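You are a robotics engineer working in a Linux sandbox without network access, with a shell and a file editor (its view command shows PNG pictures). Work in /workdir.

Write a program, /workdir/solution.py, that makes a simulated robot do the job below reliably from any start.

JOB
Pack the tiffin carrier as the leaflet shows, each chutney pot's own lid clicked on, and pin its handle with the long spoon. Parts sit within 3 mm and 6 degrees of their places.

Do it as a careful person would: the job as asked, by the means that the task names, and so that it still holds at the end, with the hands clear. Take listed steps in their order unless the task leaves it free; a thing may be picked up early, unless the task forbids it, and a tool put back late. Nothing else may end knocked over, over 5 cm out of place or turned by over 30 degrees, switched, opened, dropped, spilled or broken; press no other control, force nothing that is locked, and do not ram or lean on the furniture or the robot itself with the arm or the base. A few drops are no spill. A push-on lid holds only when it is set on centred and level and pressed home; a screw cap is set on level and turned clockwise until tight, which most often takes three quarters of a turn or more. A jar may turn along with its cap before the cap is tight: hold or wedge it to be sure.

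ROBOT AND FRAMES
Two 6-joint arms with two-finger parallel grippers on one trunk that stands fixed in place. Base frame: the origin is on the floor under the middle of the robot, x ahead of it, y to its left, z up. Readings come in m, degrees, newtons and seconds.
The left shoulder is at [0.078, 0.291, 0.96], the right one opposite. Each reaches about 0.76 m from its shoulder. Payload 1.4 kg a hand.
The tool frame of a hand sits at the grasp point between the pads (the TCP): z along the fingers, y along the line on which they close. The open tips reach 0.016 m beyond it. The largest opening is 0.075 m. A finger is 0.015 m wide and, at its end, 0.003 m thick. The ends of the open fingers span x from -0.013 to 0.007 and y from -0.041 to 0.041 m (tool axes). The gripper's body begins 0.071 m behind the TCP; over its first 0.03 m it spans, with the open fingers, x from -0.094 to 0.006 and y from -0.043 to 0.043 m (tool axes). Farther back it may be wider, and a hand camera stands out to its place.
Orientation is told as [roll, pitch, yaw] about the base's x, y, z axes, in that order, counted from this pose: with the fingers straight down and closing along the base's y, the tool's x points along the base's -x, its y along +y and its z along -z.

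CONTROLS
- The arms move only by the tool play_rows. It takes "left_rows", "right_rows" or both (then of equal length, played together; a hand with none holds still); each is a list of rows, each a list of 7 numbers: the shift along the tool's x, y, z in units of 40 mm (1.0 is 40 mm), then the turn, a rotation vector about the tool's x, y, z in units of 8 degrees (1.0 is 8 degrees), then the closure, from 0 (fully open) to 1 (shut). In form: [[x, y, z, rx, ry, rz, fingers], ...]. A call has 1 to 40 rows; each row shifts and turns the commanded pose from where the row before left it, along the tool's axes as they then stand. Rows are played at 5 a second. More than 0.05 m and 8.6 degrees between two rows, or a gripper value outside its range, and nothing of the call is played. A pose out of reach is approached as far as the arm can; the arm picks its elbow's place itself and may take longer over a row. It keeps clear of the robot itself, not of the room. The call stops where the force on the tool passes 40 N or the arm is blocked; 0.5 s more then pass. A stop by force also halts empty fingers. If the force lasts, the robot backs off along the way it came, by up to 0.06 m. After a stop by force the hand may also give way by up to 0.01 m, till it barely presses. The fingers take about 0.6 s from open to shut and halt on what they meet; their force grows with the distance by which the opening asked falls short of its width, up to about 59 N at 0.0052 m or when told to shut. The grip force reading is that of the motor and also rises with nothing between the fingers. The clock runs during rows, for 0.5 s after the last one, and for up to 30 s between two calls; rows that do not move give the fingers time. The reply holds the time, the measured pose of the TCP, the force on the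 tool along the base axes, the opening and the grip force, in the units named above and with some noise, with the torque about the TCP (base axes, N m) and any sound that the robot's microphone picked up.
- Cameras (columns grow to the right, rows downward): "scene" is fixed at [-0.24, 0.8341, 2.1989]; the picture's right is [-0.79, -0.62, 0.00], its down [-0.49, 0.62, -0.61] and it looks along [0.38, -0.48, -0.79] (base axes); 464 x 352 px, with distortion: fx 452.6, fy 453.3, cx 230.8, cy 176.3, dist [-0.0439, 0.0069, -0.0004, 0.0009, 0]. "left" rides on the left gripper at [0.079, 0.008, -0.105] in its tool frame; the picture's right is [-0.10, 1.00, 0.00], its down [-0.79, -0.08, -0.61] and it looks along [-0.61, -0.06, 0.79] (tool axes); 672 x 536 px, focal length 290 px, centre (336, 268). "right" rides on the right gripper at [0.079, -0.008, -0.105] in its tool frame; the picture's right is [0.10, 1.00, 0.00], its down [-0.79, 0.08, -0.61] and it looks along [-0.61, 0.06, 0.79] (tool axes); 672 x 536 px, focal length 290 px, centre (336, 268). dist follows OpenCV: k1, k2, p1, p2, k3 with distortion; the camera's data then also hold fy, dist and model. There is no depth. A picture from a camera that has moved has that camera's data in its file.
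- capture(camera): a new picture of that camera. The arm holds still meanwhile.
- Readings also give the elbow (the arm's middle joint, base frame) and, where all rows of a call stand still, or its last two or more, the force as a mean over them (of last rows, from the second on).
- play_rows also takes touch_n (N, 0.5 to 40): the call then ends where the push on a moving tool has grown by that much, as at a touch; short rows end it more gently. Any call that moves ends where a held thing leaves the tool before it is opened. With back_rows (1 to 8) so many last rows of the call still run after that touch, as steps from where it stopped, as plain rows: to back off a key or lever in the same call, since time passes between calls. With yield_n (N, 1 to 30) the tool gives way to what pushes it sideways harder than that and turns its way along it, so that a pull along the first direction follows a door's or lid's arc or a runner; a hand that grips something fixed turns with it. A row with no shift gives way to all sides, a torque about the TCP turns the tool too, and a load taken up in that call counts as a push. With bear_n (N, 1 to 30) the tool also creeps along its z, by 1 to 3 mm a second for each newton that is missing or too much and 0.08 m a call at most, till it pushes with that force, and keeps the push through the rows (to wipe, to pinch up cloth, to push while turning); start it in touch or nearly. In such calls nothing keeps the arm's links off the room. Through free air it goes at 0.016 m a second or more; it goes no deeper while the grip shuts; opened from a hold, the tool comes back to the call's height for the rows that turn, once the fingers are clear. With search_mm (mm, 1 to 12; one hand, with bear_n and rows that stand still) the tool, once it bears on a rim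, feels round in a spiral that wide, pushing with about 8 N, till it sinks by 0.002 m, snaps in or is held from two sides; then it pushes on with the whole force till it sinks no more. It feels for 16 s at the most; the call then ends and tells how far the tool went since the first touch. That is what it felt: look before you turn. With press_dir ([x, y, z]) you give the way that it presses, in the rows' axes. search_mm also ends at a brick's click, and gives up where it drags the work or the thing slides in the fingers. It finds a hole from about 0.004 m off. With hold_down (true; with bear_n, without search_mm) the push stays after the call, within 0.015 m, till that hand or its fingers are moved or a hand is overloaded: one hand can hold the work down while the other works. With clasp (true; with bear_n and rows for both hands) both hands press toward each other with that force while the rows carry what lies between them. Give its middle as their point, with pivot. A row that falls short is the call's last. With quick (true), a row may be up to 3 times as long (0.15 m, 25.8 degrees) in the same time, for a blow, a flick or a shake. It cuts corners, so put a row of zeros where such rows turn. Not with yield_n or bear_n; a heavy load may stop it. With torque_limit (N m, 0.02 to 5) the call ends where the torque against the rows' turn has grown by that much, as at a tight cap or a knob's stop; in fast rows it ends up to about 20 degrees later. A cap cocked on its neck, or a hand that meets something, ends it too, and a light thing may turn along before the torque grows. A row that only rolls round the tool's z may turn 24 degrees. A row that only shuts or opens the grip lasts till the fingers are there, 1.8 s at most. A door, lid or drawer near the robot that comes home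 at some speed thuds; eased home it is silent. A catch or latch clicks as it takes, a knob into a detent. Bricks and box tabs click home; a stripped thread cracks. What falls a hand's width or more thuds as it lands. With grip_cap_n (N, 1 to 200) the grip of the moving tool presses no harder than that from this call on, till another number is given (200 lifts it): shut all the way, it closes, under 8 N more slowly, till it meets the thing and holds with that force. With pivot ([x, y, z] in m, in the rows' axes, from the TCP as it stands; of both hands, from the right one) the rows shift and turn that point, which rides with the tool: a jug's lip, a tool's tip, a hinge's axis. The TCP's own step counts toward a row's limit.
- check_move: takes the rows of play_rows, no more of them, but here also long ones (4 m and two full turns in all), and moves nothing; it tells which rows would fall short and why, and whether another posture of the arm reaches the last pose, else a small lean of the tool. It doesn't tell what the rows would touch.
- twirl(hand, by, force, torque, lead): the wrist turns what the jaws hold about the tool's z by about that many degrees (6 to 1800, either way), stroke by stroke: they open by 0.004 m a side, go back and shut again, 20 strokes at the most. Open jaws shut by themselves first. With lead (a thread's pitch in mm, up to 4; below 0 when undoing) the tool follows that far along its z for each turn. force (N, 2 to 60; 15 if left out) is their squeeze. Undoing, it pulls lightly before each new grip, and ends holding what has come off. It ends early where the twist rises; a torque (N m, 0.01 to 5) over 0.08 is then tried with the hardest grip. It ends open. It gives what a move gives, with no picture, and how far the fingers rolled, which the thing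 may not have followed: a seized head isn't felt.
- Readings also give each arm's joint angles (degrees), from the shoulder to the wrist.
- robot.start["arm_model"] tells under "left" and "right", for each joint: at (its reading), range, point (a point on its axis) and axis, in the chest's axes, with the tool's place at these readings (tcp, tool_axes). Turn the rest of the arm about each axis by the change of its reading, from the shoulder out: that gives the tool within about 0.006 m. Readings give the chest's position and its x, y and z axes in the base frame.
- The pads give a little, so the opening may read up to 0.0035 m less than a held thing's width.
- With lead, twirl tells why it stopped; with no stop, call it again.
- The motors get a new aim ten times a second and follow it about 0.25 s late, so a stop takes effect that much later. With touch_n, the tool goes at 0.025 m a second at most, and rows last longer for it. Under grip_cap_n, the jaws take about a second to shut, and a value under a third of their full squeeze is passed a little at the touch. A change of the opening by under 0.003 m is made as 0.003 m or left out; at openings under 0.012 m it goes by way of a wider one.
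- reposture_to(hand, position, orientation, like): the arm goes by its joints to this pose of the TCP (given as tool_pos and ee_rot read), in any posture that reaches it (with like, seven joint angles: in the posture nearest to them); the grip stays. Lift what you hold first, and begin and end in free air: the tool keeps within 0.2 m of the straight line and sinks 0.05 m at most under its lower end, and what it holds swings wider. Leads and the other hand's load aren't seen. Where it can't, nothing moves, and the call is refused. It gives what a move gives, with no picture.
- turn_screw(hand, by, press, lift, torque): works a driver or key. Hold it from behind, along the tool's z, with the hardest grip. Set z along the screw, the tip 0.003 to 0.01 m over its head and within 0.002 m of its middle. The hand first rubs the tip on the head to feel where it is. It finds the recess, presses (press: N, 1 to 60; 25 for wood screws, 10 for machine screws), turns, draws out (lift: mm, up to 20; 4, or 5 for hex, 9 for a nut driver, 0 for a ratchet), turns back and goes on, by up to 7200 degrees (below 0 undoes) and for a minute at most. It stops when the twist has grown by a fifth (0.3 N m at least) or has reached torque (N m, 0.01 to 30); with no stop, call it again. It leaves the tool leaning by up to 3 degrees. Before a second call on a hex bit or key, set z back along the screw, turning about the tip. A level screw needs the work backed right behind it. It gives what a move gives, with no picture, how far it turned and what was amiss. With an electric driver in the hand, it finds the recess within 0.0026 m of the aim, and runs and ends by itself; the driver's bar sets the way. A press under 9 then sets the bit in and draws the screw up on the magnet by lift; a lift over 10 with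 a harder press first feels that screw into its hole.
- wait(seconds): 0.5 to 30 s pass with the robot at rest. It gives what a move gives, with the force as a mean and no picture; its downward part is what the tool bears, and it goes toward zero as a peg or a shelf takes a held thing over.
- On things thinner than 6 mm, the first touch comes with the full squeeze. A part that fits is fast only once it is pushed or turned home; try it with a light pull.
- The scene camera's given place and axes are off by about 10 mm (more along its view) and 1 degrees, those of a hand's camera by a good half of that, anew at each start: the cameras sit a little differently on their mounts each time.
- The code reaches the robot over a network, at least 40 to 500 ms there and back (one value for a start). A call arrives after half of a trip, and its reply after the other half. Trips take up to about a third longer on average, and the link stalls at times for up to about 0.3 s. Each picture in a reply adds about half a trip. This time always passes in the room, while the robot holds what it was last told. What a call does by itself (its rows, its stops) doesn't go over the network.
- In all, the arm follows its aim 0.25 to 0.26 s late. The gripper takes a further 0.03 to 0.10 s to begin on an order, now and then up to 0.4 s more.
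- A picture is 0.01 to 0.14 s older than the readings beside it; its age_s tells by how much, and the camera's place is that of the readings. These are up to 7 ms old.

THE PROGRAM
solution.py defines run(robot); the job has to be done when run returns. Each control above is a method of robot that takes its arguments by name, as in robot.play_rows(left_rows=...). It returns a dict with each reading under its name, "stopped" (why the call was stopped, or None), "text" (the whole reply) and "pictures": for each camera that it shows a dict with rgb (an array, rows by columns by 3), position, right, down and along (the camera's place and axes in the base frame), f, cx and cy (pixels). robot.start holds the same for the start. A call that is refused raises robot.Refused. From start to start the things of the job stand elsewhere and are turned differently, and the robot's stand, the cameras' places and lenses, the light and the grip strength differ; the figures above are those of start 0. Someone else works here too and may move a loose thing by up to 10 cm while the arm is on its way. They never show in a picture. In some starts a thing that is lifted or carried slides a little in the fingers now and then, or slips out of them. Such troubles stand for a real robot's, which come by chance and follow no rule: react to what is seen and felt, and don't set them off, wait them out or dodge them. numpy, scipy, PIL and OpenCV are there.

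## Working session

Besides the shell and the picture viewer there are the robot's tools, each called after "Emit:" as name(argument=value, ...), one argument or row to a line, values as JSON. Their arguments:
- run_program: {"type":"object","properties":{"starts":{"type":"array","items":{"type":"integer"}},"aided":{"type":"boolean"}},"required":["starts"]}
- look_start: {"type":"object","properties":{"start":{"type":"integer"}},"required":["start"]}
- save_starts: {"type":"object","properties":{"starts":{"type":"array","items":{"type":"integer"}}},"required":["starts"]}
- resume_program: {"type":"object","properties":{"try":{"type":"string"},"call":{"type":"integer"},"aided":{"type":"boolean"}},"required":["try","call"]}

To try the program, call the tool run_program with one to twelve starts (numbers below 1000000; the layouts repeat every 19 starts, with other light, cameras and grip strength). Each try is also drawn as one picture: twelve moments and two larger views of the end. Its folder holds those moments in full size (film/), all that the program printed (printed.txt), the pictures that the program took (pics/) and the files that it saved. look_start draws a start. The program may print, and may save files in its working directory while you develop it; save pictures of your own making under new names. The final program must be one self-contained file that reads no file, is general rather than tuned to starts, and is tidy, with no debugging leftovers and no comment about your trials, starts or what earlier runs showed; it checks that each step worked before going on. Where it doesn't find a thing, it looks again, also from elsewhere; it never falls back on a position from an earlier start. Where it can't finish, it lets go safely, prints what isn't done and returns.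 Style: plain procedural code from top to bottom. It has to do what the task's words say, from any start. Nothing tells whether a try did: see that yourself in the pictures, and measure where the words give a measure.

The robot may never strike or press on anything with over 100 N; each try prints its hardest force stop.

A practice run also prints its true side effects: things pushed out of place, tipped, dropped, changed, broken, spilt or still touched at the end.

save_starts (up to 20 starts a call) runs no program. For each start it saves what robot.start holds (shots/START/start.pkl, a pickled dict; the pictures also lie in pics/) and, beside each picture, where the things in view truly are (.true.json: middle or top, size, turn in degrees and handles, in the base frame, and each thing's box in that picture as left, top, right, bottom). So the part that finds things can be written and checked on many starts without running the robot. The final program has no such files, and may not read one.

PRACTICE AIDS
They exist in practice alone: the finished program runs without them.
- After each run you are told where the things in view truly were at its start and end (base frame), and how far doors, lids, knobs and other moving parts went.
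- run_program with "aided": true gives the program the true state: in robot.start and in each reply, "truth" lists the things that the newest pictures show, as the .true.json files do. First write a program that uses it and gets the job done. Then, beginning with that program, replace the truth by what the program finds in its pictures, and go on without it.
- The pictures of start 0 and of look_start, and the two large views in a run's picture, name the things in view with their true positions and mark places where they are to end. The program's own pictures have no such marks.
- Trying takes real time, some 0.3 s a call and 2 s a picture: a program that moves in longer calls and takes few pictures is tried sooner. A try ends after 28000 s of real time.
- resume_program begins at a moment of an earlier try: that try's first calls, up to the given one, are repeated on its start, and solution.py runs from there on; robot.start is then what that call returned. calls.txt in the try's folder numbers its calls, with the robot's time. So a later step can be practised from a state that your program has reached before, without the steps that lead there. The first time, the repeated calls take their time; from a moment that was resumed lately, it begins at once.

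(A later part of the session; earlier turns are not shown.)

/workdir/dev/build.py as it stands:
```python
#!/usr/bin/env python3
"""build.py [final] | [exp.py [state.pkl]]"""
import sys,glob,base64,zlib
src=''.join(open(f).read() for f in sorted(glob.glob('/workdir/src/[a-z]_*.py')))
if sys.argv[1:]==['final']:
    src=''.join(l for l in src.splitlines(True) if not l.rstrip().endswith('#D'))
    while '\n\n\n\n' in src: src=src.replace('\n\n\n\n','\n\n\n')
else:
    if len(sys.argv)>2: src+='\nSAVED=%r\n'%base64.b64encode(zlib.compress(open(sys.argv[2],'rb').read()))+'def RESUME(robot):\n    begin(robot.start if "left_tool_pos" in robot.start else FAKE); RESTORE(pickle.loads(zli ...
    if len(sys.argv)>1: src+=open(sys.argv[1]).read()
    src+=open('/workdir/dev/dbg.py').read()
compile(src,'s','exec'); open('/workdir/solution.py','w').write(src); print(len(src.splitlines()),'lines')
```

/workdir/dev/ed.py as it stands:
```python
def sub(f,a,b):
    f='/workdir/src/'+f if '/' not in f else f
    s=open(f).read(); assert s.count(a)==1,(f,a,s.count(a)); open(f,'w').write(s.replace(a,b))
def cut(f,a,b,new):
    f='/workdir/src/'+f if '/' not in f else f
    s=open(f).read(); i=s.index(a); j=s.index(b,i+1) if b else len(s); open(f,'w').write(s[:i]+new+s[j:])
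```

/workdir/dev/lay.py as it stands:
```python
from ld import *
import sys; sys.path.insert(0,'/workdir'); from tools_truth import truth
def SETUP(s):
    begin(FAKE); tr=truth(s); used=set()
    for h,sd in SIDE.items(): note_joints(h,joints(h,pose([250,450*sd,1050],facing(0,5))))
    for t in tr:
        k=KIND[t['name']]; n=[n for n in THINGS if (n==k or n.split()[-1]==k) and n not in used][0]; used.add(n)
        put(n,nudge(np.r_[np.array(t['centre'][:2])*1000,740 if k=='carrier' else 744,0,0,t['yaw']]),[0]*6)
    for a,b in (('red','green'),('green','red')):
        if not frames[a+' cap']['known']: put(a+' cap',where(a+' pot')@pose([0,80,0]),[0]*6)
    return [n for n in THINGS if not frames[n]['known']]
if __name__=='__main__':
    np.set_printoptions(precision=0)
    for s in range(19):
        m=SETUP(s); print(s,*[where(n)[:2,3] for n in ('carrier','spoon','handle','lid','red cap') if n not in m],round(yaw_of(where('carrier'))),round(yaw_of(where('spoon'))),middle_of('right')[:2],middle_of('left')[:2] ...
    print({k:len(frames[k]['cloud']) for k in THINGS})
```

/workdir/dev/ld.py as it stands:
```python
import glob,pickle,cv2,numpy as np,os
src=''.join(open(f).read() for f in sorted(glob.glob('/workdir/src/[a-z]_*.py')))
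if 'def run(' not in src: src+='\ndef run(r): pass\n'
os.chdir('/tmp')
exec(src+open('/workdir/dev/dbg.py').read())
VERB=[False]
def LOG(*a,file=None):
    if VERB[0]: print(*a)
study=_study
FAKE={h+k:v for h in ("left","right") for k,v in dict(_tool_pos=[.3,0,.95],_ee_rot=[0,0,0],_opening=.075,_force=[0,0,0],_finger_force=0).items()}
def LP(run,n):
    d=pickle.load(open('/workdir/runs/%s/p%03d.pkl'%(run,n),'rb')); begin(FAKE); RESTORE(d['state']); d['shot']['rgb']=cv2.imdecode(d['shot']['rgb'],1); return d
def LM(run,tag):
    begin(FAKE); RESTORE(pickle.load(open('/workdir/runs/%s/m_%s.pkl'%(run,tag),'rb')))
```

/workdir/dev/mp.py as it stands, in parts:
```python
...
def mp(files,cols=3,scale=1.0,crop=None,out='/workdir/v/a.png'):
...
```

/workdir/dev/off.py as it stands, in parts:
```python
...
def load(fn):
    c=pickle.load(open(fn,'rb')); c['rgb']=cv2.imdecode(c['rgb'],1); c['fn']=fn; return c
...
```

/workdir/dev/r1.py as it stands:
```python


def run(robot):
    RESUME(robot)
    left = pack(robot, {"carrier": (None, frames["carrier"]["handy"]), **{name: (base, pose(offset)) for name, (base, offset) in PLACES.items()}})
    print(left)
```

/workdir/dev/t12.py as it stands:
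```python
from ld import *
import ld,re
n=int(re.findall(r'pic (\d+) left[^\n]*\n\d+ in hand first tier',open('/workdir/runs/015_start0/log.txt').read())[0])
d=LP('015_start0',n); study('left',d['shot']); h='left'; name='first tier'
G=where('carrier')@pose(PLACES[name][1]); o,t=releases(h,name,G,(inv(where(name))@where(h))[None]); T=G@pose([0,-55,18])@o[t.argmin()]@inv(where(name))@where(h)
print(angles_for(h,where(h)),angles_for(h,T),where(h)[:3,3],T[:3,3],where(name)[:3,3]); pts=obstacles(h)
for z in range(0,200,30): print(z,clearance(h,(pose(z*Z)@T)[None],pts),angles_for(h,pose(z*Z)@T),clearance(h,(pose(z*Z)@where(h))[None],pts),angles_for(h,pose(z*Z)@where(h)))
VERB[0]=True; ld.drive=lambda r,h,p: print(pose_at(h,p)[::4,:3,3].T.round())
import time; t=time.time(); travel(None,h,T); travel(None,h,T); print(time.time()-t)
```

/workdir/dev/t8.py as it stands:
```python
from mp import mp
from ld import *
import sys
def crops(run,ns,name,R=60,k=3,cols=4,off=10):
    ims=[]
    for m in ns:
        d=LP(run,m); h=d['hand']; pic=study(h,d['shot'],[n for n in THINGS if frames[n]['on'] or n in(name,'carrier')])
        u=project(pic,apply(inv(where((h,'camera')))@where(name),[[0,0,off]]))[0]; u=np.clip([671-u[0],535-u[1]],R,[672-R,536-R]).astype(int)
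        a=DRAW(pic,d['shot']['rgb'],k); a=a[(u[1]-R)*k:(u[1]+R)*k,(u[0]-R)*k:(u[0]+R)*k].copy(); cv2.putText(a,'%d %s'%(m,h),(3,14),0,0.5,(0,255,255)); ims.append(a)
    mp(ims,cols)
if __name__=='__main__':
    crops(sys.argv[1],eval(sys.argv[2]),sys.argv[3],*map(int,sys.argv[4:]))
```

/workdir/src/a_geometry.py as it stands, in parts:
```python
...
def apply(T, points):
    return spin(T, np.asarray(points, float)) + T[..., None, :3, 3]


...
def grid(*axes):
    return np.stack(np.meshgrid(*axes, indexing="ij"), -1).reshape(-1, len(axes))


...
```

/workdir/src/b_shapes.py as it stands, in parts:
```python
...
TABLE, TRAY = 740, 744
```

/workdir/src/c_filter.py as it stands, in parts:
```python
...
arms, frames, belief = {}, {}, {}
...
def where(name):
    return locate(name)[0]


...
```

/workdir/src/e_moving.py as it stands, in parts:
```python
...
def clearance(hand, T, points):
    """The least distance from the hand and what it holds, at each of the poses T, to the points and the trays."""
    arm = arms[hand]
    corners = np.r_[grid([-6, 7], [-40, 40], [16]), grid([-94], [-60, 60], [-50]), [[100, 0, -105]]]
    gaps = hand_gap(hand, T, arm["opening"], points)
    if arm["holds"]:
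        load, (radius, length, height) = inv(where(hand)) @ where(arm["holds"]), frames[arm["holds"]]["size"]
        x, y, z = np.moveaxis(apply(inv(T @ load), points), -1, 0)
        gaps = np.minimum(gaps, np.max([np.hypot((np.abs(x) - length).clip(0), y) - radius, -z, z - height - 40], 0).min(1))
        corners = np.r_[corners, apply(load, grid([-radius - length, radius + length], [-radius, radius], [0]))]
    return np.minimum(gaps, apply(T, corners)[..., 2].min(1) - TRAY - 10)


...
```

```bash
cd /workdir; python3 -c "
import json
for t in json.load(open('shots/0/pics/000_scene.true.json'))['things']: print(t)" | cut -c1-220; cat tools_truth.py; cd dev; python3 lay.py
```

```text
{'name': 'tiffin carrier', 'centre': [0.554, 0.008, 0.826], 'size': [0.146, 0.136, 0.173], 'yaw': -104.0, 'tilt': 0, 'foot_top_z': [0.74, 0.913], 'box': [179, 155, 208, 187]}
{'name': 'idli', 'centre': [0.449, -0.188, 0.753], 'size': [0.046, 0.046, 0.019], 'yaw': -88.0, 'tilt': 0, 'foot_top_z': [0.744, 0.763], 'box': [243, 150, 254, 160]}
{'name': 'idli', 'centre': [0.452, -0.264, 0.753], 'size': [0.046, 0.046, 0.019], 'yaw': -88.0, 'tilt': 0, 'foot_top_z': [0.744, 0.763], 'box': [252, 139, 263, 148]}
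{'name': 'idli', 'centre': [0.455, -0.34, 0.753], 'size': [0.046, 0.046, 0.019], 'yaw': -88.0, 'tilt': 0, 'foot_top_z': [0.744, 0.763], 'box': [262, 128, 272, 137]}
{'name': 'idli', 'centre': [0.458, -0.416, 0.753], 'size': [0.046, 0.046, 0.019], 'yaw': -88.0, 'tilt': 0, 'foot_top_z': [0.744, 0.763], 'box': [272, 118, 281, 126]}
{'name': 'steel tier', 'centre': [0.426, 0.367, 0.767], 'size': [0.136, 0.136, 0.046], 'yaw': -88.0, 'tilt': 0, 'foot_top_z': [0.744, 0.79], 'box': [143, 232, 183, 271]}
{'name': 'steel tier', 'centre': [0.592, 0.372, 0.767], 'size': [0.136, 0.136, 0.046], 'yaw': -88.0, 'tilt': 0, 'foot_top_z': [0.744, 0.79], 'box': [109, 209, 148, 247]}
{'name': 'mint chutney pot', 'centre': [0.553, 0.253, 0.757], 'size': [0.044, 0.044, 0.026], 'yaw': -88.0, 'tilt': 0, 'foot_top_z': [0.744, 0.77], 'box': [152, 207, 164, 220]}
{'name': 'tomato chutney pot', 'centre': [0.555, 0.177, 0.757], 'size': [0.044, 0.044, 0.026], 'yaw': -88.0, 'tilt': 0, 'foot_top_z': [0.744, 0.77], 'box': [165, 193, 177, 206]}
{'name': 'vada', 'centre': [0.535, -0.204, 0.754], 'size': [0.052, 0.052, 0.02], 'yaw': -88.0, 'tilt': 0, 'foot_top_z': [0.744, 0.764], 'box': [227, 138, 240, 149]}
{'name': 'vada', 'centre': [0.539, -0.299, 0.754], 'size': [0.052, 0.052, 0.02], 'yaw': -88.0, 'tilt': 0, 'foot_top_z': [0.744, 0.764], 'box': [240, 125, 252, 135]}
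{'name': 'vada', 'centre': [0.543, -0.394, 0.754], 'size': [0.052, 0.052, 0.02], 'yaw': -88.0, 'tilt': 0, 'foot_top_z': [0.744, 0.764], 'box': [252, 112, 263, 122]}
{'name': 'tiffin lid', 'centre': [0.43, 0.211, 0.757], 'size': [0.136, 0.136, 0.027], 'yaw': -88.0, 'tilt': 0, 'foot_top_z': [0.744, 0.771], 'box': [173, 208, 208, 239]}
{'name': 'carrying handle', 'centre': [0.631, -0.295, 0.777], 'size': [0.156, 0.037, 0.066], 'yaw': -88.0, 'tilt': 0, 'foot_top_z': [0.744, 0.81], 'box': [218, 103, 242, 135]}
{'name': 'long tiffin spoon', 'centre': [0.387, -0.304, 0.754], 'size': [0.218, 0.031, 0.007], 'yaw': -88.0, 'tilt': 0, 'foot_top_z': [0.751, 0.757], 'box': [262, 129, 291, 161]}
{'name': 'green pot lid', 'centre': [0.633, 0.255, 0.749], 'size': [0.052, 0.052, 0.01], 'yaw': -88.0, 'tilt': 0, 'foot_top_z': [0.744, 0.753], 'box': [136, 199, 150, 210]}
import json,glob
def truth(s):
    out=[]
    for f in sorted(glob.glob(f'/workdir/shots/{s}/pics/*.true.json')):
        for t in json.load(open(f))['things']:
            if not any(o['name']==t['name'] and o['centre']==t['centre'] for o in out): out.append(t)
    return out
0 [554.   8.] [ 387. -304.] [ 631. -295.] [430. 211.] [635. 180.] -104 -88 [ 494. -300.] [546. 259.] gap -6 []
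1 [532. -16.] [ 385. -279.] [ 630. -280.] [420. 191.] [624. 152.] -95 -90 [ 493. -280.] [538. 235.] gap -8 []
2 [544.   4.] [ 384. -280.] [ 629. -286.] [416. 220.] [618. 172.] -93 -91 [ 492. -283.] [535. 259.] gap 3 []
3 [524.  52.] [ 385. -222.] [ 629. -212.] [437. 263.] [640. 223.] -84 -87 [ 492. -218.] [555. 306.] gap 59 []
4 [531.   3.] [ 382. -275.] [ 627. -258.] [424. 185.] [630. 155.] -90 -86 [ 490. -268.] [540. 234.] gap -2 []
5 [563.   6.] [ 385. -279.] [ 630. -280.] [429. 214.] [632. 169.] -85 -90 [ 493. -280.] [548. 255.] gap 2 []
6 [554.   0.] [ 385. -279.] [ 630. -275.] [432. 207.] [638. 178.] -110 -89 [ 493. -278.] [548. 257.] gap 4 []
7 [538.  52.] [ 384. -226.] [ 628. -212.] [418. 262.] [619. 213.] -94 -86 [ 491. -220.] [538. 300.] gap 55 []
8 [516.  49.] [ 382. -216.] [ 627. -205.] [430. 264.] [636. 236.] -91 -87 [ 490. -212.] [545. 314.] gap 66 []
9 [507. 107.] [ 336. -192.] [ 581. -186.] [384. 322.] [587. 280.] -114 -88 [ 444. -190.] [502. 364.] gap 102 []
10 [566.  74.] [ 385. -229.] [ 630. -230.] [424. 262.] [626. 214.] -90 -90 [ 493. -230.] [543. 301.] gap 50 []
11 [540. -27.] [ 385. -279.] [ 630. -280.] [421. 225.] [623. 179.] -87 -90 [ 493. -280.] [540. 265.] gap 7 []
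12 [565.  30.] [ 385. -229.] [ 630. -230.] [444. 286.] [648. 249.] -99 -90 [ 493. -230.] [561. 331.] gap 66 []
13 [566.  41.] [ 384. -234.] [ 629. -228.] [436. 272.] [640. 234.] -90 -88 [ 492. -232.] [553. 317.] gap 57 []
14 [513. -53.] [ 338. -329.] [ 583. -324.] [365. 141.] [569. 102.] -85 -88 [ 446. -327.] [483. 185.] gap -56 []
15 [518. -98.] [ 333. -358.] [ 578. -361.] [378.  97.] [580.  49.] -85 -91 [ 441. -360.] [497. 136.] gap -97 []
16 [526. -68.] [ 385. -337.] [ 630. -349.] [422. 161.] [626. 120.] -85 -93 [ 493. -343.] [541. 204.] gap -55 []
17 [523. -41.] [ 390. -329.] [ 635. -330.] [424. 165.] [625. 113.] -81 -90 [ 498. -330.] [544. 202.] gap -49 []
18 [524.  98.] [ 385. -179.] [ 630. -180.] [439. 311.] [644. 275.] -115 -90 [ 493. -180.] [556. 356.] gap 103 []
{'green pot': 288, 'red pot': 288, 'green cap': 132, 'red cap': 132, 'first tier': 879, 'second tier': 879, 'lid': 570, 'first vada': 132, 'second vada': 132, 'third vada': 132, 'first idli': 132, 'second idli': 132, 'third idli': 132, 'fourth idli': 132, 'spoon': 251, 'handle': 738, 'carrier': 1419}
```

```bash
cd /workdir/dev; cat mp.py; python3 -c "
from mp import mp
import cv2
mp([cv2.imread('/workdir/runs/015_start0/o%03d.jpg'%n) for n in (8,12,14,17)],2)"
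```

```text
import sys,glob,pickle,cv2,numpy as np
def mp(files,cols=3,scale=1.0,crop=None,out='/workdir/v/a.png'):
    ims=[]
    for f in files:
        a=cv2.imdecode(pickle.load(open(f,'rb'))['rgb'],1)[::-1,::-1,::-1] if isinstance(f,str) else f
        if crop: a=a[crop[1]:crop[3],crop[0]:crop[2]]
        a=cv2.resize(np.ascontiguousarray(a),None,fx=scale,fy=scale,interpolation=cv2.INTER_CUBIC if scale>1 else cv2.INTER_AREA)
        if isinstance(f,str): cv2.putText(a,f.split('start')[-1][:-4],(3,12),0,0.45,(0,255,255))
        ims.append(a)
    h=max(a.shape[0] for a in ims); w=max(a.shape[1] for a in ims); cols=min(cols,len(ims)); W=np.zeros((h*-(-len(ims)//cols),w*cols,3),np.uint8)
    for i,a in enumerate(ims): W[h*(i//cols):h*(i//cols)+a.shape[0],w*(i%cols):w*(i%cols)+a.shape[1]]=a
    cv2.imwrite(out,W)
if __name__=='__main__':
    fs=[]
    for a in sys.argv[5:]:
        lo,hi=(a.split('-')*2)[:2]
        for i in range(int(lo),int(hi)+1): fs+=sorted(glob.glob(f'/workdir/runs/{sys.argv[1]}/c{i:03d}.pkl'))
    mp(fs,int(sys.argv[2]),float(sys.argv[3]),None if sys.argv[4]=='-' else tuple(map(int,sys.argv[4].split(','))))
```

View /workdir/v/a.png

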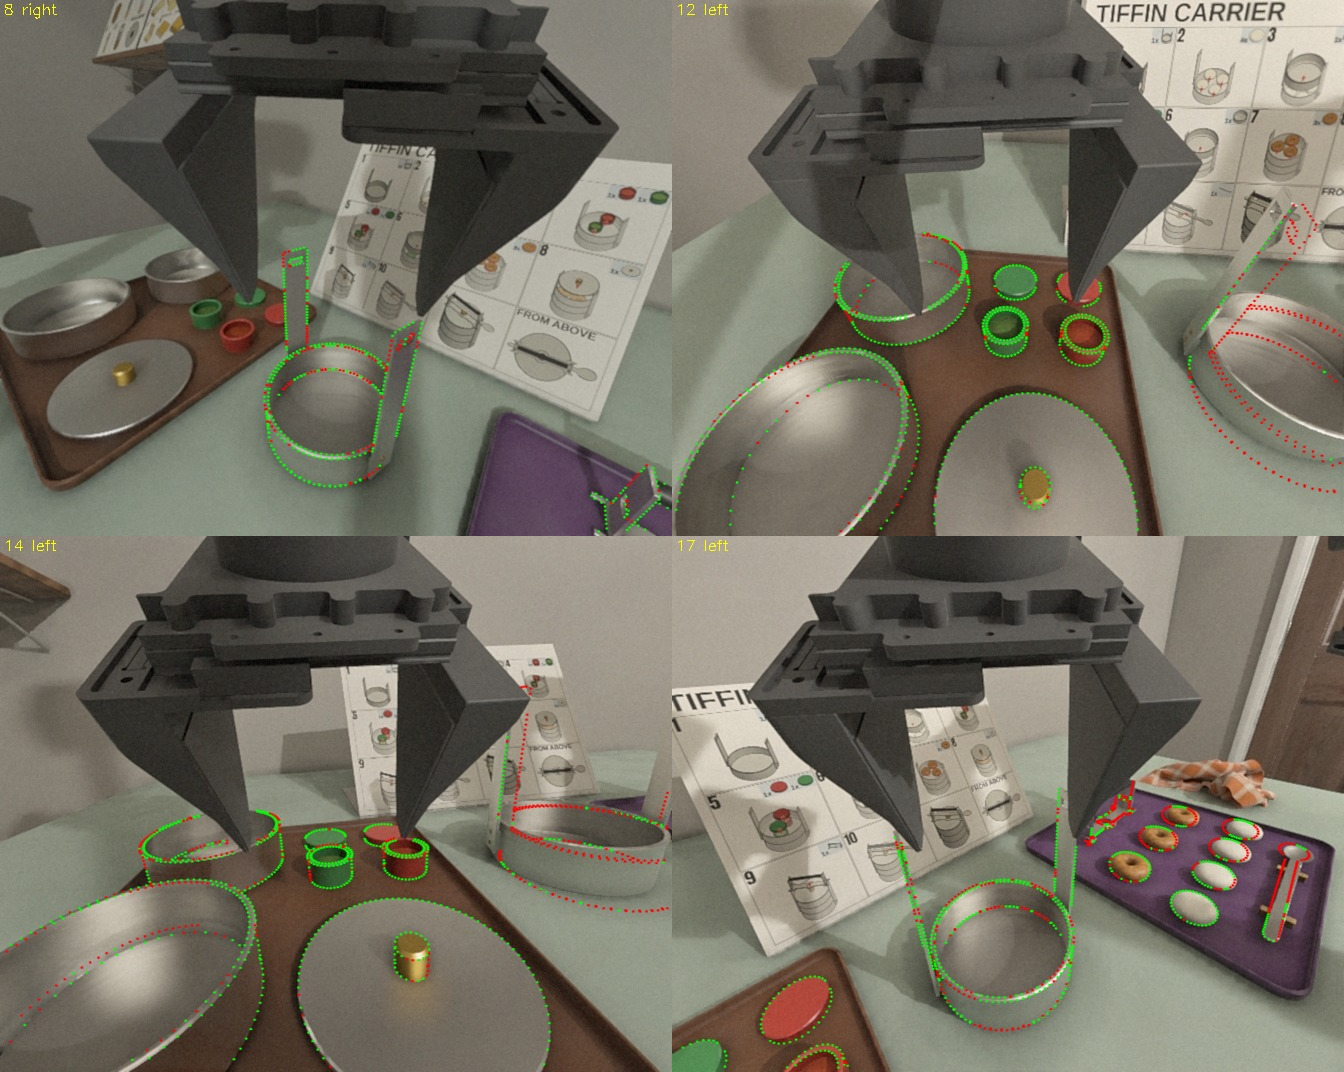

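```bash
cd /workdir/dev; python3 - <<'E'
from ed import *
sub('e_moving.py','''at each of the poses T, to the points and the trays."""''','''at each of the poses T, to the points, the trays and the robot."""''')
sub('e_moving.py','''    return np.minimum(gaps, apply(T, corners)[..., 2].min(1) - TRAY - 10)''','''    return np.minimum(gaps, (apply(T, corners)[..., ::2] - [150, TRAY + 10]).min((1, 2)))''')
sub('e_moving.py','''        load, (radius, length, height) = inv(where(hand)) @ where(arm["holds"]), frames[arm["holds"]]["size"]
        x, y, z = np.moveaxis(apply(inv(T @ load), points), -1, 0)
        gaps = np.minimum(gaps, np.max([np.hypot((np.abs(x) - length).clip(0), y) - radius, -z, z - height - 40], 0).min(1))
        corners = np.r_[corners, apply(load, grid([-radius - length, radius + length], [-radius, radius], [0]))]''','''        load, (radius, half, height) = inv(where(hand)) @ where(arm["holds"]), frames[arm["holds"]]["size"]
        x, y, z = np.moveaxis(apply(inv(T @ load), points), -1, 0)
        gaps = np.minimum(gaps, np.max([np.hypot((np.abs(x) - half).clip(0), y) - radius, -z, z - height - 40], 0).min(1))
        corners = np.r_[corners, apply(load, grid([-radius - half, radius + half], [-radius, radius], [0]))]''')
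E
python3 t12.py
```

```text
[ -1.18  51.83  64.77  57.69  82.07 -53.36] [ 57.26  30.68  98.22  42.69  83.62 -30.06] [534.79 332.35 824.9 ] [272.54  -7.52 837.98] [591.12 368.17 788.31]
0 [13.63] [ 57.26  30.68  98.22  42.69  83.62 -30.06] [32.67] [ -1.18  51.83  64.77  57.69  82.07 -53.36]
30 [13.61] [ 57.26  28.21  94.71  48.67  83.62 -30.06] [33.28] [ -1.18  50.33  60.59  63.37  82.07 -53.36]
60 [13.58] [ 57.26  26.37  90.37  54.85  83.62 -30.06] [50.] [ -1.18  49.67  54.94  69.68  82.07 -53.36]
90 [13.56] [ 57.26  25.22  85.13  61.24  83.62 -30.06] [50.] [ -1.18  50.19  47.17  76.92  82.07 -53.36]
120 [14.86] [ 57.26  24.82  78.88  67.89  83.62 -30.06] [50.] [ -1.18  52.89  35.28  86.12  82.07 -53.36]
150 [37.] [ 57.26  25.28  71.38  74.93  83.62 -30.06] [50.] [ -1.18  60.45  13.76 100.08  82.07 -53.36]
180 [50.] [ 57.26  26.83  62.16  82.6   83.62 -30.06] [50.] [ -1.18  57.66  13.76 102.87  82.07 -53.36]
travel left [272.54  -7.52 837.98] attempts 188 lack 5.9 ends [32.67 13.63] len 713
[[535. 534. 531. 523. 502. 430. 340. 260. 216. 230. 257. 272.]
 [332. 316. 280. 229. 172. 148. 148. 131.  85.  34.   4.  -7.]
 [825. 837. 863. 903. 957. 990. 974. 938. 894. 861. 844. 838.]]
travel left [272.54  -7.52 837.98] attempts 219 lack 0.0 ends [32.67 13.63] len 730
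[[535. 531. 528. 526. 512. 471. 405. 325. 253. 244. 260. 271.]
 [332. 315. 277. 219. 148.  77.  18. -25. -43. -30. -16.  -9.]
 [825. 833. 851. 874. 906. 942. 974. 991. 969. 906. 862. 841.]]
4.228652477264404
```

```bash
cd /workdir/dev; python3 build.py r1.py ../runs/015_start0/m_fourth_idli.pkl
```

```text
1336 lines
```

Emit:
resume_program(
  try="015_start0",
  call=180,
  aided=true,
)

```text
start 0: the program ran to its end; ended at 712 s after 283 calls; force stops 0; side effects: none; picture: runs/016_start0/film.png
truly, at the start (base frame, m): tiffin carrier middle [0.554, 0.008, 0.826], turned -104.0 degrees; idli middle [0.449, -0.188, 0.753], turned -88.0 degrees; idli middle [0.452, -0.264, 0.753], turned -88.0 degrees; idli middle [0.455, -0.34, 0.753], turned -88.0 degrees; idli middle [0.458, -0.416, 0.753], turned -88.0 degrees; steel tier middle [0.426, 0.367, 0.767], turned -88.0 degrees; steel tier middle [0.592, 0.372, 0.767], turned -88.0 degrees; mint chutney pot middle [0.553, 0.253, 0.757], turned -88.0 degrees; tomato chutney pot middle [0.555, 0.177, 0.757], turned -88.0 degrees; vada middle [0.535, -0.204, 0.754], turned -88.0 degrees; vada middle [0.539, -0.299, 0.754], turned -88.0 degrees; vada middle [0.543, -0.394, 0.754], turned -88.0 degrees; tiffin lid middle [0.43, 0.211, 0.757], turned -88.0 degrees; carrying handle middle [0.631, -0.295, 0.777], turned -88.0 degrees; long tiffin spoon middle [0.387, -0.304, 0.754], turned -88.0 degrees; green pot lid middle [0.633, 0.255, 0.749], turned -88.0 degrees
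truly, at the end (base frame, m): tiffin carrier middle [0.401, -0.004, 0.826], turned -79.0 degrees; steel tier middle [0.426, 0.367, 0.767], turned -88.0 degrees; steel tier middle [0.401, -0.004, 0.804], turned -129.0 degrees; mint chutney pot middle [0.371, -0.009, 0.798], turned -172.0 degrees; tomato chutney pot middle [0.437, 0.003, 0.798], turned -73.0 degrees; vada middle [0.535, -0.204, 0.754], turned -88.0 degrees; vada middle [0.539, -0.299, 0.754], turned -88.0 degrees; vada middle [0.544, -0.394, 0.754], turned -88.0 degrees; tiffin lid middle [0.43, 0.211, 0.757], turned -88.0 degrees; carrying handle middle [0.631, -0.295, 0.777], turned -88.0 degrees; long tiffin spoon middle [0.387, -0.304, 0.754], turned -88.0 degrees; green pot lid middle [0.633, 0.255, 0.749], turned -88.0 degrees; red pot lid middle [0.437, 0.003, 0.809], turned -69.0 degrees; purple tray middle [0.521, -0.299, 0.747], turned -88.0 degrees; brown tray middle [0.512, 0.292, 0.747], turned -88.0 degrees; dishcloth middle [0.556, -0.597, 0.759], its own corners [[0.514, -0.574, 0.741], [0.511, -0.653, 0.747], [0.653, -0.644, 0.742], [0.7, -0.522, 0.741]], 27% lying open
['red cap', 'green cap', 'second tier', 'first vada', 'second vada', 'third vada', 'lid', 'handle', 'spoon']
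real 433 cpu 30 pics 150
```

```bash
cd /workdir/runs/016_start0; cat > /workdir/dev/lg.py <<'E'
import sys,re
# lg.py RUN from to [keep-regex for pic items]
run,a,b=sys.argv[1],int(sys.argv[2]),int(sys.argv[3]); keep=sys.argv[4] if len(sys.argv)>4 else None
for l in open('/workdir/runs/%s/log.txt'%run):
    m=re.match(r'(\d+) (.*)',l)
    if not m: print(l.rstrip()); continue
    if not a<=int(m[1])<=b: continue
    w=m[2].split()
    if w[0]=='pic':
        if keep: print(m[1],*w[:3],*[x for x in w[3:] if re.match(keep,x)])
    elif w[0]=='way' and len(sys.argv)<6: continue
    else: print(re.sub(r'\s+',' ',re.sub(r'(\.\d)\d(?!\d)',r'\1',re.sub(r'\| C.*','',l))).replace('[ ','[').replace(' ]',']')[:260])
E
python3 /workdir/dev/lg.py 016_start0 0 330 'car|fiti|repo|reca|grpo'
```

```text
180 STEP first tier 1 
180 travel right [330. -350. 950.] attempts 40 lack 1.3 ends [37.8 50.] len 430 
181 grip plan first tier left style/gap,spare x2 [0. 10. 0. 27.1 19.6 15.7 30.1] 
182 grip left 21.0 200 -> 20.6 0.1 
182 travel left [535.4 332.2 826.6] attempts 0 lack 0.0 ends [50. 18.0] len 359 
184 pic 82 left grpo:0.86:0.4:4 repo:0.75:0.4:2 reca:0.79:0.2:2 fiti:0.75:1.7:8
187 pic 83 left fiti:0.75:0.8:10 car:0.61:2.5:1
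188 settle left 1 [-0.0 0.2 -0.1] [-0.0 0.0 0.2] 
189 grip left 0.0 200 -> 3.5 58.9 
191 pic 84 left grpo:0.85:1.5:4 repo:0.78:0.2:2 fiti:0.62:2.6:11
191 in hand first tier [-0.0 0.1 -0.9] [-0.1 0.9 4.8] 
191 release first tier [0. 0. 40.] 0.0 [] 
191 travel left [272.4 -8.3 837.3] attempts 51 lack 1.5 ends [33.2 13.6] len 809 
193 travel right [372.5 -145.2 906.6] attempts 0 lack 0.0 ends [50. 39.7] len 337 
195 pic 85 left car:0.61:3.4:4 fiti:0.73:1.2:2
196 pic 86 right car:0.65:1.1:2 fiti:0.68:0.7:2
196 CHECK top fiti true(-2.2 -55.5 56.0 t0) mine(-1.9 -55.5 56.5 t0.2) 
198 pic 87 left car:0.62:1.2:3 fiti:0.68:1.4:2
199 pic 88 right car:0.68:0.6:1 fiti:0.64:0.6:2
201 settle left 2 [-0.1 -0.1 -0.6 -0.1 -0.1 -0.6] [-0.2 0.0 -0.0] 
202 CHECK lined up fiti true(0.0 0.0 48.0 t0) mine(0.1 -0.1 48.4 t0.2) 
203 lag 0.1 [0. 0. 0.5] [-0.2 0.3 0.0] 
204 grip left 17.0 200 -> 16.4 0.2 
205 CHECK opened fiti true(-0.2 -1.0 41.0 t0) mine(-0.3 -0.2 42.0 t0.0) 
207 pic 89 left car:0.58:0.4:3 fiti:0.62:0.9:7
208 pic 90 right car:0.54:1.2:1 fiti:0.59:2.1:2
208 CHECK inspected fiid true(26.7 -26.3 3.4 t0) mine(26.6 -26.4 3.7 t0.2) seid true(-26.3 -26.7 3.4 t0) mine(-26.0 -26.6 3.7 t0.4) thid true(25.3 26.8 3.4 t0) mine(26.1 26.2 3.4 t0.3) foid true(-27.8 25.5 3.4 t0) mine(-26.9 25.8 3.5 t0.2) fiti true(-0.2 -1.0 
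208 ===== first tier clock 369.7 cpu 4 
208 STEP red pot 1 
208 travel right [330. -350. 950.] attempts 0 lack 0.0 ends [38.4 50.] len 335 
209 grip plan red pot left style/gap,spare x2 [0. 30. 0. 24.6 49.3 10.7 36.1] 
210 grip left 62.0 200 -> 61.9 0.1 
210 travel left [543.1 177.6 806.9] attempts 4 lack 0.0 ends [15.6 14.9] len 542 
212 pic 91 left grpo:0.9:0.5:5 reca:0.79:0.7:3 repo:0.91:0.7:4
215 pic 92 left grpo:0.8:1.4:5 reca:0.0:0.2:3 repo:0.81:0.6:5
215 LOST red cap still [628.8 178.5 743.8] 0.5 
216 settle left 1 [-0.1 0.4 -0.5] [0.2 0.2 0.] 
217 grip left 0.0 12 -> 42.3 7.9 
219 pic 93 left grpo:0.9:0.6:4 repo:0.75:0.7:6
219 LOST red cap still [628.8 178.5 743.8] 0.6 
219 in hand red pot [-1.5 -0.0 0.5] [0.0 0.3 -0.0] 
219 release red pot [0. 0. 92.] 0.0 [] 
219 travel left [414.8 2.4 870.9] attempts 6 lack 0.0 ends [26.0 16.1] len 313 
221 pic 94 left grpo:0.69:0.6:2 reca:0.87:0.4:2 car:0.63:1.4:3 repo:0.69:0.9:3 fiti:0.73:2.4:3
221 CHECK top repo true(-0.6 29.6 101.0 t0) mine(-0.4 30.5 101.6 t0.1) 
223 pic 95 left grpo:0.72:1.0:2 reca:0.52:0.4:2 car:0.67:1.4:3 repo:0.85:0.5:3 fiti:0.78:1.1:4
224 settle left 1 [-0.3 -0.3 -0.2 -0.3 -0.3 -0.2] [-0.1 -0.1 -0.] 
225 CHECK lined up repo true(0.2 28.4 48.0 t0) mine(0.2 29.6 47.8 t0.2) 
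226 grip left 55.2 200 -> 55.3 0.0 
227 CHECK opened repo true(0.2 28.4 45.0 t0) mine(0.2 29.6 45.6 t0.0) 
229 pic 96 left grpo:0.73:0.8:2 reca:0.83:0.4:2 car:0.63:0.8:2 repo:0.88:1.1:7 fiti:0.79:0.8:3
229 travel left [385.8 6.6 909.2] attempts 17 lack 0.0 ends [15.5 36.9] len 520 
231 pic 97 left car:0.58:1.7:3 repo:0.84:1.1:2 fiti:0.66:2.1:2
231 travel left [415.8 5.1 922.5] attempts 0 lack 0.0 ends [37.2 38.2] len 325 
233 pic 98 left grpo:0.86:0.5:2 car:0.52:1.0:2 repo:0.82:0.4:2 fiti:0.82:1.4:2
233 CHECK inspected fiid true(26.7 -26.3 3.4 t0) mine(26.6 -26.4 3.7 t0.2) seid true(-26.3 -26.7 3.4 t0) mine(-26.1 -26.6 3.7 t0.4) thid true(25.3 26.8 3.4 t0) mine(26.1 26.2 3.4 t0.3) foid true(-27.8 25.5 3.4 t0) mine(-26.9 25.8 3.5 t0.2) fiti true(-0.2 -1.0 
233 ===== red pot clock 415.3 cpu 7 
233 STEP red pot 2 
233 grip plan red pot left style/gap,spare x2 [0. 30. 0. 10. 45.3 9.9 36.6] 
234 grip left 54.2 200 -> 55.3 0.2 
234 travel left [414.4 2.8 868.6] attempts 0 lack 0.0 ends [36.8 14.0] len 133 
236 pic 99 left grpo:0.79:0.8:2 reca:0.87:0.2:2 car:0.69:0.4:2 repo:0.88:0.3:2 fiti:0.78:0.8:3
238 pic 100 left grpo:0.72:1.0:2 reca:0.84:0.8:2 car:0.65:1.0:2 repo:0.87:0.3:3 fiti:0.77:0.7:3
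240 settle left 2 [0.5 -0.1 0.1] [0.0 -0.0 0.0] 
242 pic 101 left grpo:0.73:0.8:2 reca:0.58:0.3:2 car:0.65:1.2:2 repo:0.78:0.5:3 fiti:0.79:0.8:4
243 settle left 1 [-0.4 0.3 -0.1] [0.0 0.1 0.0] 
244 grip left 0.0 12 -> 41.6 11.5 
244 in hand red pot [-0.3 0. -0.0] [0.0 -0.0 -0.0] 
244 release red pot [0. 0. 92.] 0.0 [2.5] 
247 pic 102 left grpo:0.75:0.6:2 reca:0.7:0.5:2 car:0.65:0.4:2 repo:0.83:0.8:6 fiti:0.8:0.9:4
248 settle left 1 [0.6 0.1 0.2 0.6 0.1 0.2] [-0.1 -0.2 0.0] 
249 CHECK lined up repo true(-0.6 29.6 48.0 t0) mine(-0.0 30.6 48.4 t0.3) 
250 grip left 53.7 200 -> 53.6 0.0 
251 CHECK opened repo true(-0.6 29.6 45.0 t0) mine(-0.8 29.8 45.6 t0.0) 
253 pic 103 left grpo:0.81:0.3:2 reca:0.87:0.1:1 car:0.68:0.9:2 repo:0.89:0.4:6 fiti:0.8:1.1:3
253 travel left [385.8 6.7 909.4] attempts 30 lack 0.0 ends [15.8 36.7] len 363 
255 pic 104 left car:0.58:1.4:3 repo:0.85:0.5:2 fiti:0.68:1.5:2
255 travel left [415.8 5.2 922.6] attempts 0 lack 0.0 ends [35.1 39.0] len 325 
257 pic 105 left grpo:0.85:0.6:2 car:0.52:1.1:2 repo:0.83:0.3:2 fiti:0.82:1.4:2
257 CHECK inspected fiid true(26.7 -26.3 3.4 t0) mine(26.6 -26.4 3.7 t0.2) seid true(-26.3 -26.7 3.4 t0) mine(-26.1 -26.6 3.7 t0.4) thid true(25.3 26.8 3.4 t0) mine(26.1 26.2 3.4 t0.3) foid true(-27.8 25.5 3.4 t0) mine(-26.9 25.8 3.5 t0.2) fiti true(-0.2 -1.0 
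257 ===== red pot clock 446.8 cpu 10 
257 STEP green pot 1 
257 grip plan green pot left style/gap,spare x2 [0. 0. 0. 27.3 18.5 11.9 15.8] 
258 grip left 62.0 200 -> 62.6 0.0 
258 travel left [547.8 253.3 808.9] attempts 1 lack 0.0 ends [31.6 23.5] len 510 
260 pic 106 left reca:0.79:2.0:5 grpo:0.88:0.4:4
263 pic 107 left reca:0.78:1.3:5 grpo:0.88:0.5:4
265 settle left 2 [-0.8 0.5 0.3] [0.1 -0.0 -0.1] 
266 grip left 0.0 12 -> 42.3 8.7 
268 pic 108 left reca:0.83:1.0:4 grpo:0.82:0.7:6
268 in hand green pot [-1.4 -0.0 -0.7] [0.0 0.1 -0.] 
268 release green pot [0. 0. -4.] 0.0 [] 
268 travel left [361.8 -6.6 872.8] attempts 24 lack 0.0 ends [24.2 16.4] len 570 
270 pic 109 left car:0.63:2.1:2 grpo:0.87:0.5:3 repo:0.56:0.1:2 fiti:0.72:0.5:2
270 CHECK top grpo true(-0.6 -30.4 102.0 t0) mine(-0.0 -30.5 102.1 t0.3) 
272 pic 110 left car:0.67:1.7:2 grpo:0.85:0.4:3 repo:0.86:0.6:2 fiti:0.8:1.3:3
273 settle left 1 [-0.6 0.0 0.2 -0.6 0.0 0.2] [0.0 0.1 0.1] 
274 CHECK lined up grpo true(-0.7 -31.4 49.0 t0) mine(-0.2 -30.6 48.4 t0.1) 
275 grip left 56.4 200 -> 56.3 0.0 
276 CHECK opened grpo true(-0.7 -31.4 45.0 t0) mine(-0.2 -30.5 45.6 t0.0) 
278 pic 111 left car:0.63:0.4:2 grpo:0.85:0.5:6 repo:0.85:0.3:2 fiti:0.77:0.7:3
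278 travel left [385.6 6.3 909.8] attempts 13 lack 0.4 ends [14.7 36.8] len 323 
280 pic 112 left car:0.6:1.2:3 grpo:0.81:0.7:2 repo:0.81:0.2:2 fiti:0.68:1.0:2
280 travel left [415.6 4.8 923.0] attempts 0 lack 0.0 ends [36.8 37.7] len 327 
282 pic 113 left car:0.51:0.7:2 grpo:0.83:0.3:2 repo:0.84:0.1:2 fiti:0.83:1.3:2
282 CHECK inspected fiid true(26.7 -26.3 3.4 t0) mine(26.6 -26.4 3.7 t0.2) seid true(-26.3 -26.7 3.4 t0) mine(-26.0 -26.6 3.7 t0.4) thid true(25.3 26.8 3.4 t0) mine(26.1 26.2 3.4 t0.3) foid true(-27.8 25.5 3.4 t0) mine(-26.9 25.8 3.4 t0.2) fiti true(-0.2 -1.0 
282 ===== green pot clock 490.4 cpu 14 
282 STEP red cap 1 
282 grip plan red cap left style/gap,spare x2 [0. 30. 0. 17.8 14.8 5.4 33.] 
283 grip left 68.6 200 -> 68.3 0.0 
283 travel left [621.0 179.0 795.2] attempts 4 lack 0.0 ends [30.4 18.2] len 352 
285 pic 114 left reca:0.87:0.6:4
288 pic 115 left reca:0.87:0.5:5
293 settle left 5 [0.7 0.2 1.1] [0.1 -0.3 0.0] 
294 grip left 0.0 8 -> 51.4 5.5 
296 pic 116 left reca:0.85:0.8:6
296 in hand red cap [2.3 -0.0 0.8] [-0.1 0.4 0.1] 
296 release red cap [0. 0. 4.] 0.1 [] 
296 travel left [415.6 2.8 868.0] attempts 34 lack 1.1 ends [18.2 17.8] len 408 
298 pic 117 left car:0.67:0.9:3 reca:0.8:0.6:4 grpo:0.87:0.1:3 repo:0.82:0.2:2 fiti:0.82:0.9:3
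298 CHECK top reca NOTRUTH mine(-0.5 27.7 106.7) 
300 pic 118 left car:0.63:1.0:2 grpo:0.86:0.2:3 reca:0.83:0.7:3 repo:0.73:0.8:3 fiti:0.77:0.5:3
305 settle left 5 [0.3 -0.5 0.2 0.3 -0.5 0.2] [-0.1 0.0 -0.0] 
306 CHECK lined up reca NOTRUTH mine(0.2 29.6 74.5) 
307 lag -0.0 [0. 0. 3.] [-0.0 -0.1 -0.] 
308 grip left 53.9 200 -> 54.2 0.0 
309 CHECK opened reca NOTRUTH mine(-0.8 28.9 65.3) 
311 pic 119 left car:0.68:0.4:3 grpo:0.87:0.4:3 reca:0.87:0.6:6 repo:0.0:0.8:2 fiti:0.81:0.2:3
312 grip left 14.0 200 -> 14.3 0.1 
312 travel left [416.2 4.0 865.5] attempts 0 lack 0.0 ends [21.0 24.8] len 57 
315 pic 120 left car:0.63:0.6:3 grpo:0.86:0.5:3 reca:0.76:0.2:4 repo:0.0:0.4:2 fiti:0.8:0.5:3
316 settle left 1 [0.4 0.4 0.0] [-0.0 -0.0 -0.0] 
318 press 4 [0.1 -0.5 2.2] [0.1 0.3 6.7] 
319 press 8 [-0.2 -0.8 2.1] [-0.9 0.6 8.1] 
320 press 12 [-0.7 -0.4 0.5] [1.6 -1.6 12.1] 
321 press 16 [-1.2 0.1 -0.6] [0. -1. 15.5] 
322 press 20 [-1.6 -0.0 -1.5] [-0.8 0.3 18.3] 
323 press 24 [-2.5 0.6 -2.1] [-0.7 0.7 21.2] 
324 press 28 [-4.2 1.6 -4.3] [-1.2 0.9 24.9] 
325 press 32 [-5.9 2.6 -8.9] [0.1 -0.3 27.8] 
328 pic 121 left car:0.65:0.4:3 grpo:0.85:0.3:3 reca:0.75:1.6:3 repo:0.0:1.5:2 fiti:0.81:0.6:3
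328 travel left [385.5 6.8 929.6] attempts 0 lack 0.0 ends [24.5 39.5] len 296 
330 pic 122 left car:0.58:0.8:3 reca:0.76:0.5:2 grpo:0.79:0.8:2 fiti:0.69:1.5:2
330 travel left [381.9 -0.9 929.4] attempts 0 lack 0.0 ends [38.9 50.] len 249 
```

```bash
cd /workdir/runs/016_start0; grep -E "press|STEP|MISHAP|!!" log.txt | tail -n 32 | cut -c1-100; grep "CHECK inspected" log.txt | sed 's/fiid.*fiti/fiti/' | cut -c1-330; python3 - <<'E'
import pickle
r=pickle.load(open('rec.pkl','rb'))
for n,a,d in r:
    if n in(321,325): print(n,{k:v for k,v in d.items() if not k.startswith(('left','right','chest'))})
E
cd /workdir/dev; python3 t8.py 016_start0 "(118,119,120,121,122,123,124,125)" "red cap" 55 3
```

```text
321 press 16 [-1.25  0.13 -0.62] [ 0.  -1.  15.5]
322 press 20 [-1.6  -0.03 -1.57] [-0.8  0.3 18.3]
323 press 24 [-2.54  0.6  -2.13] [-0.7  0.7 21.2]
324 press 28 [-4.24  1.6  -4.34] [-1.2  0.9 24.9]
325 press 32 [-5.94  2.68 -8.96] [ 0.1 -0.3 27.8]
332 STEP red cap 2
361 press 4 [-0.12 -0.16  2.3 ] [-2.2  1.6  5.4]
362 press 8 [ 0.24 -0.38  2.33] [ 1.  -0.6  8.1]
363 press 12 [-0.62 -0.11  0.9 ] [-0.6  0.  12.7]
364 press 16 [-0.73 -0.21  0.33] [-1.4  1.2 16.9]
365 press 20 [-1.46 -0.35 -0.36] [-1.1  2.1 19.6]
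366 press 24 [-2.74  0.32 -1.94] [-0.7 -0.5 22.7]
367 press 28 [-2.86  1.18 -2.74] [-1.4 -0.2 25.4]
368 press 32 [-4.39  2.32 -7.57] [ 0.2 -0.2 27.8]
375 STEP red cap 3
408 press 4 [-0.18  0.17  2.02] [-0.1 -0.5  6.5]
409 press 8 [-0.69  0.47  1.53] [ 0.1 -0.6  8.8]
410 press 12 [-1.03 -0.01  0.8 ] [-0.4  0.5 12.8]
411 press 16 [-1.6   0.12 -0.24] [ 0.   0.3 16.9]
412 press 20 [-1.42  0.26 -0.6 ] [-0.3  0.4 19.7]
413 press 24 [-2.79  1.12 -1.64] [-1.2 -0.4 22. ]
414 press 28 [-3.88  2.34 -3.81] [-0.5 -0.2 25.4]
415 press 32 [-5.76  3.25 -8.58] [-0.2 -1.1 27.4]
422 STEP red cap 4
449 press 4 [-0.06 -0.27  2.4 ] [0.2 0.2 5.2]
450 press 8 [-0.45 -0.24  1.67] [ 1.1 -1.7  9.1]
451 press 12 [-1.03 -0.27  0.5 ] [ 0.2 -0.2 13.3]
452 press 16 [-0.6  -0.16  0.59] [ 0.2 -1.1 16.9]
453 press 20 [-1.42  0.07 -0.26] [-1.8  0.8 19.2]
454 press 24 [-1.71  0.51 -1.16] [-1.   0.8 22.3]
455 press 28 [-3.18  1.51 -3.39] [-0.2 -0.9 25.5]
456 press 32 [-5.63  1.16 -7.77] [ 1.  -0.3 27.9]
208 CHECK inspected fiti true(-0.2 -1.0 41.0 t0) mine(-0.8 -0.7 41.5 t0.4) | C [0.401, -0.004] -79.0 0
233 CHECK inspected fiti true(-0.2 -1.0 41.0 t0) mine(-0.1 -0.7 41.5 t0.1) repo true(0.2 28.4 45.0 t0) mine(0.4 27.8 45.5 t0.1) | C [0.401, -0.004] -79.0 0
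257 CHECK inspected fiti true(-0.2 -1.0 41.0 t0) mine(0.0 -0.7 41.4 t0.0) repo true(-0.6 29.6 45.0 t0) mine(-0.4 29.3 45.5 t0.1) | C [0.401, -0.004] -79.0 0
282 CHECK inspected fiti true(-0.2 -1.0 41.0 t0) mine(-0.1 -0.7 41.4 t0.0) repo true(-0.6 29.6 45.0 t0) mine(-0.4 29.4 45.4 t0.1) grpo true(-0.7 -31.4 45.0 t0) mine(-0.1 -31.3 45.5 t0.0) | C [0.401, -0.004] -79.0 0
332 CHECK inspected fiti true(-0.2 -1.0 41.0 t0) mine(0.1 -0.8 41.3 t0.0) repo true(-0.4 30.6 45.0 t0) mine(-0.3 29.2 45.2 t0.0) grpo true(-0.6 -30.4 45.0 t0) mine(-0.0 -31.2 45.5 t0.1) reca NOTRUTH mine(-0.3 29.5 65.4) | C [0.401, -0.004] -79.0 0
375 CHECK inspected fiti true(0.0 0.0 41.0 t0) mine(0.1 -0.7 41.2 t0.1) repo true(-0.4 30.6 45.0 t0) mine(-0.1 34.1 45.1 t0.1) grpo true(-0.6 -30.4 45.0 t0) mine(-0.1 -31.1 45.4 t0.1) reca NOTRUTH mine(0.4 34.2 64.4) | C [0.401, -0.004] -79.0 0
422 CHECK inspected fiti true(0.0 0.0 41.0 t0) mine(0.1 -0.7 41.2 t0.1) repo true(-0.5 35.7 45.0 t0) mine(-0.4 34.6 45.2 t0.2) grpo true(-0.6 -30.4 45.0 t0) mine(-0.0 -31.2 45.4 t0.1) reca NOTRUTH mine(0.1 35.1 64.7) | C [0.401, -0.004] -79.0 0
463 CHECK inspected fiti true(0.0 0.0 41.0 t0) mine(-0.0 -0.9 41.1 t0.4) repo true(-0.3 36.7 45.0 t0) mine(0.4 36.2 45.6 t0.0) grpo true(-0.6 -30.4 45.0 t0) mine(-0.3 -31.2 45.3 t0.2) reca NOTRUTH mine(1.0 36.2 64.9) | C [0.401, -0.004] -79.0 0
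321 {'stopped': None, 'text': "clock: 540.1\nleft_tool_pos: [0.4241, -0.0053, 0.8326]\nleft_ee_rot: [-0.1, -22.4, 6.2]\nleft_force: [0.0, -1.0, 15.5]\nleft_wrist_torque: [-0.04, 0.06, 0.03]\nleft_opening: 0.0143\nleft_finger_force: 0.1\nleft_joint angles: [42.0, 43.1, 0.0, 78.7, 42.8, 106.4, 46.0]\nleft_elbow: [0.209, 0.1662, 1.1529]\nright_tool_pos: [0.34, -0.351, 0.9488]\nright_ee_rot: [0.9, -1.4, 3.0]\nright_force: [-0.4, 0.5, 0.4]\nright_wrist_torque: [-0.01, 0.01, -0.02]\nright_opening: 0.0486\nright_finger_force: 0.0\nright_joint angles: [-9.1, 11.4, 0.0, 98.9, 68.6, 88.8, -12.2]\nright_elbow: [0.131, -0.311, 1.2191]\nleft joints allow a turn about the tool's z of: [170.0, -70.0]\nchest position: [-0.0001, 0.0002, 0.9599]\nchest axes: [[1.0, 0.0, 0.0002], [0.0, 1.0, 0.0], [-0.0002, 0.0, 1.0]]\nheard: snap", 'clock': 540.1, 'heard': 'snap'}
325 {'stopped': None, 'text': "clock: 544.8\nleft_tool_pos: [0.4186, -0.0039, 0.8238]\nleft_ee_rot: [0.7, -21.3, 5.7]\nleft_force: [0.1, -0.3, 27.8]\nleft_wrist_torque: [-0.04, 0.06, -0.01]\nleft_opening: 0.0143\nleft_finger_force: 0.1\nleft_joint angles: [42.2, 43.7, 0.0, 79.5, 42.6, 106.1, 46.0]\nleft_elbow: [0.2098, 0.1639, 1.1509]\nright_tool_pos: [0.34, -0.3511, 0.9488]\nright_ee_rot: [0.9, -1.4, 3.0]\nright_force: [0.8, 0.1, -0.3]\nright_wrist_torque: [-0.03, 0.01, -0.03]\nright_opening: 0.0486\nright_finger_force: 0.1\nright_joint angles: [-9.2, 11.4, 0.0, 98.9, 68.6, 88.8, -12.2]\nright_elbow: [0.131, -0.311, 1.2191]\nleft joints allow a turn about the tool's z of: [170.0, -70.0]\nchest position: [-0.0002, 0.0002, 0.9599]\nchest axes: [[1.0, 0.0, 0.0004], [0.0, 1.0, 0.0], [-0.0004, 0.0, 1.0]]", 'clock': 544.8}
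```

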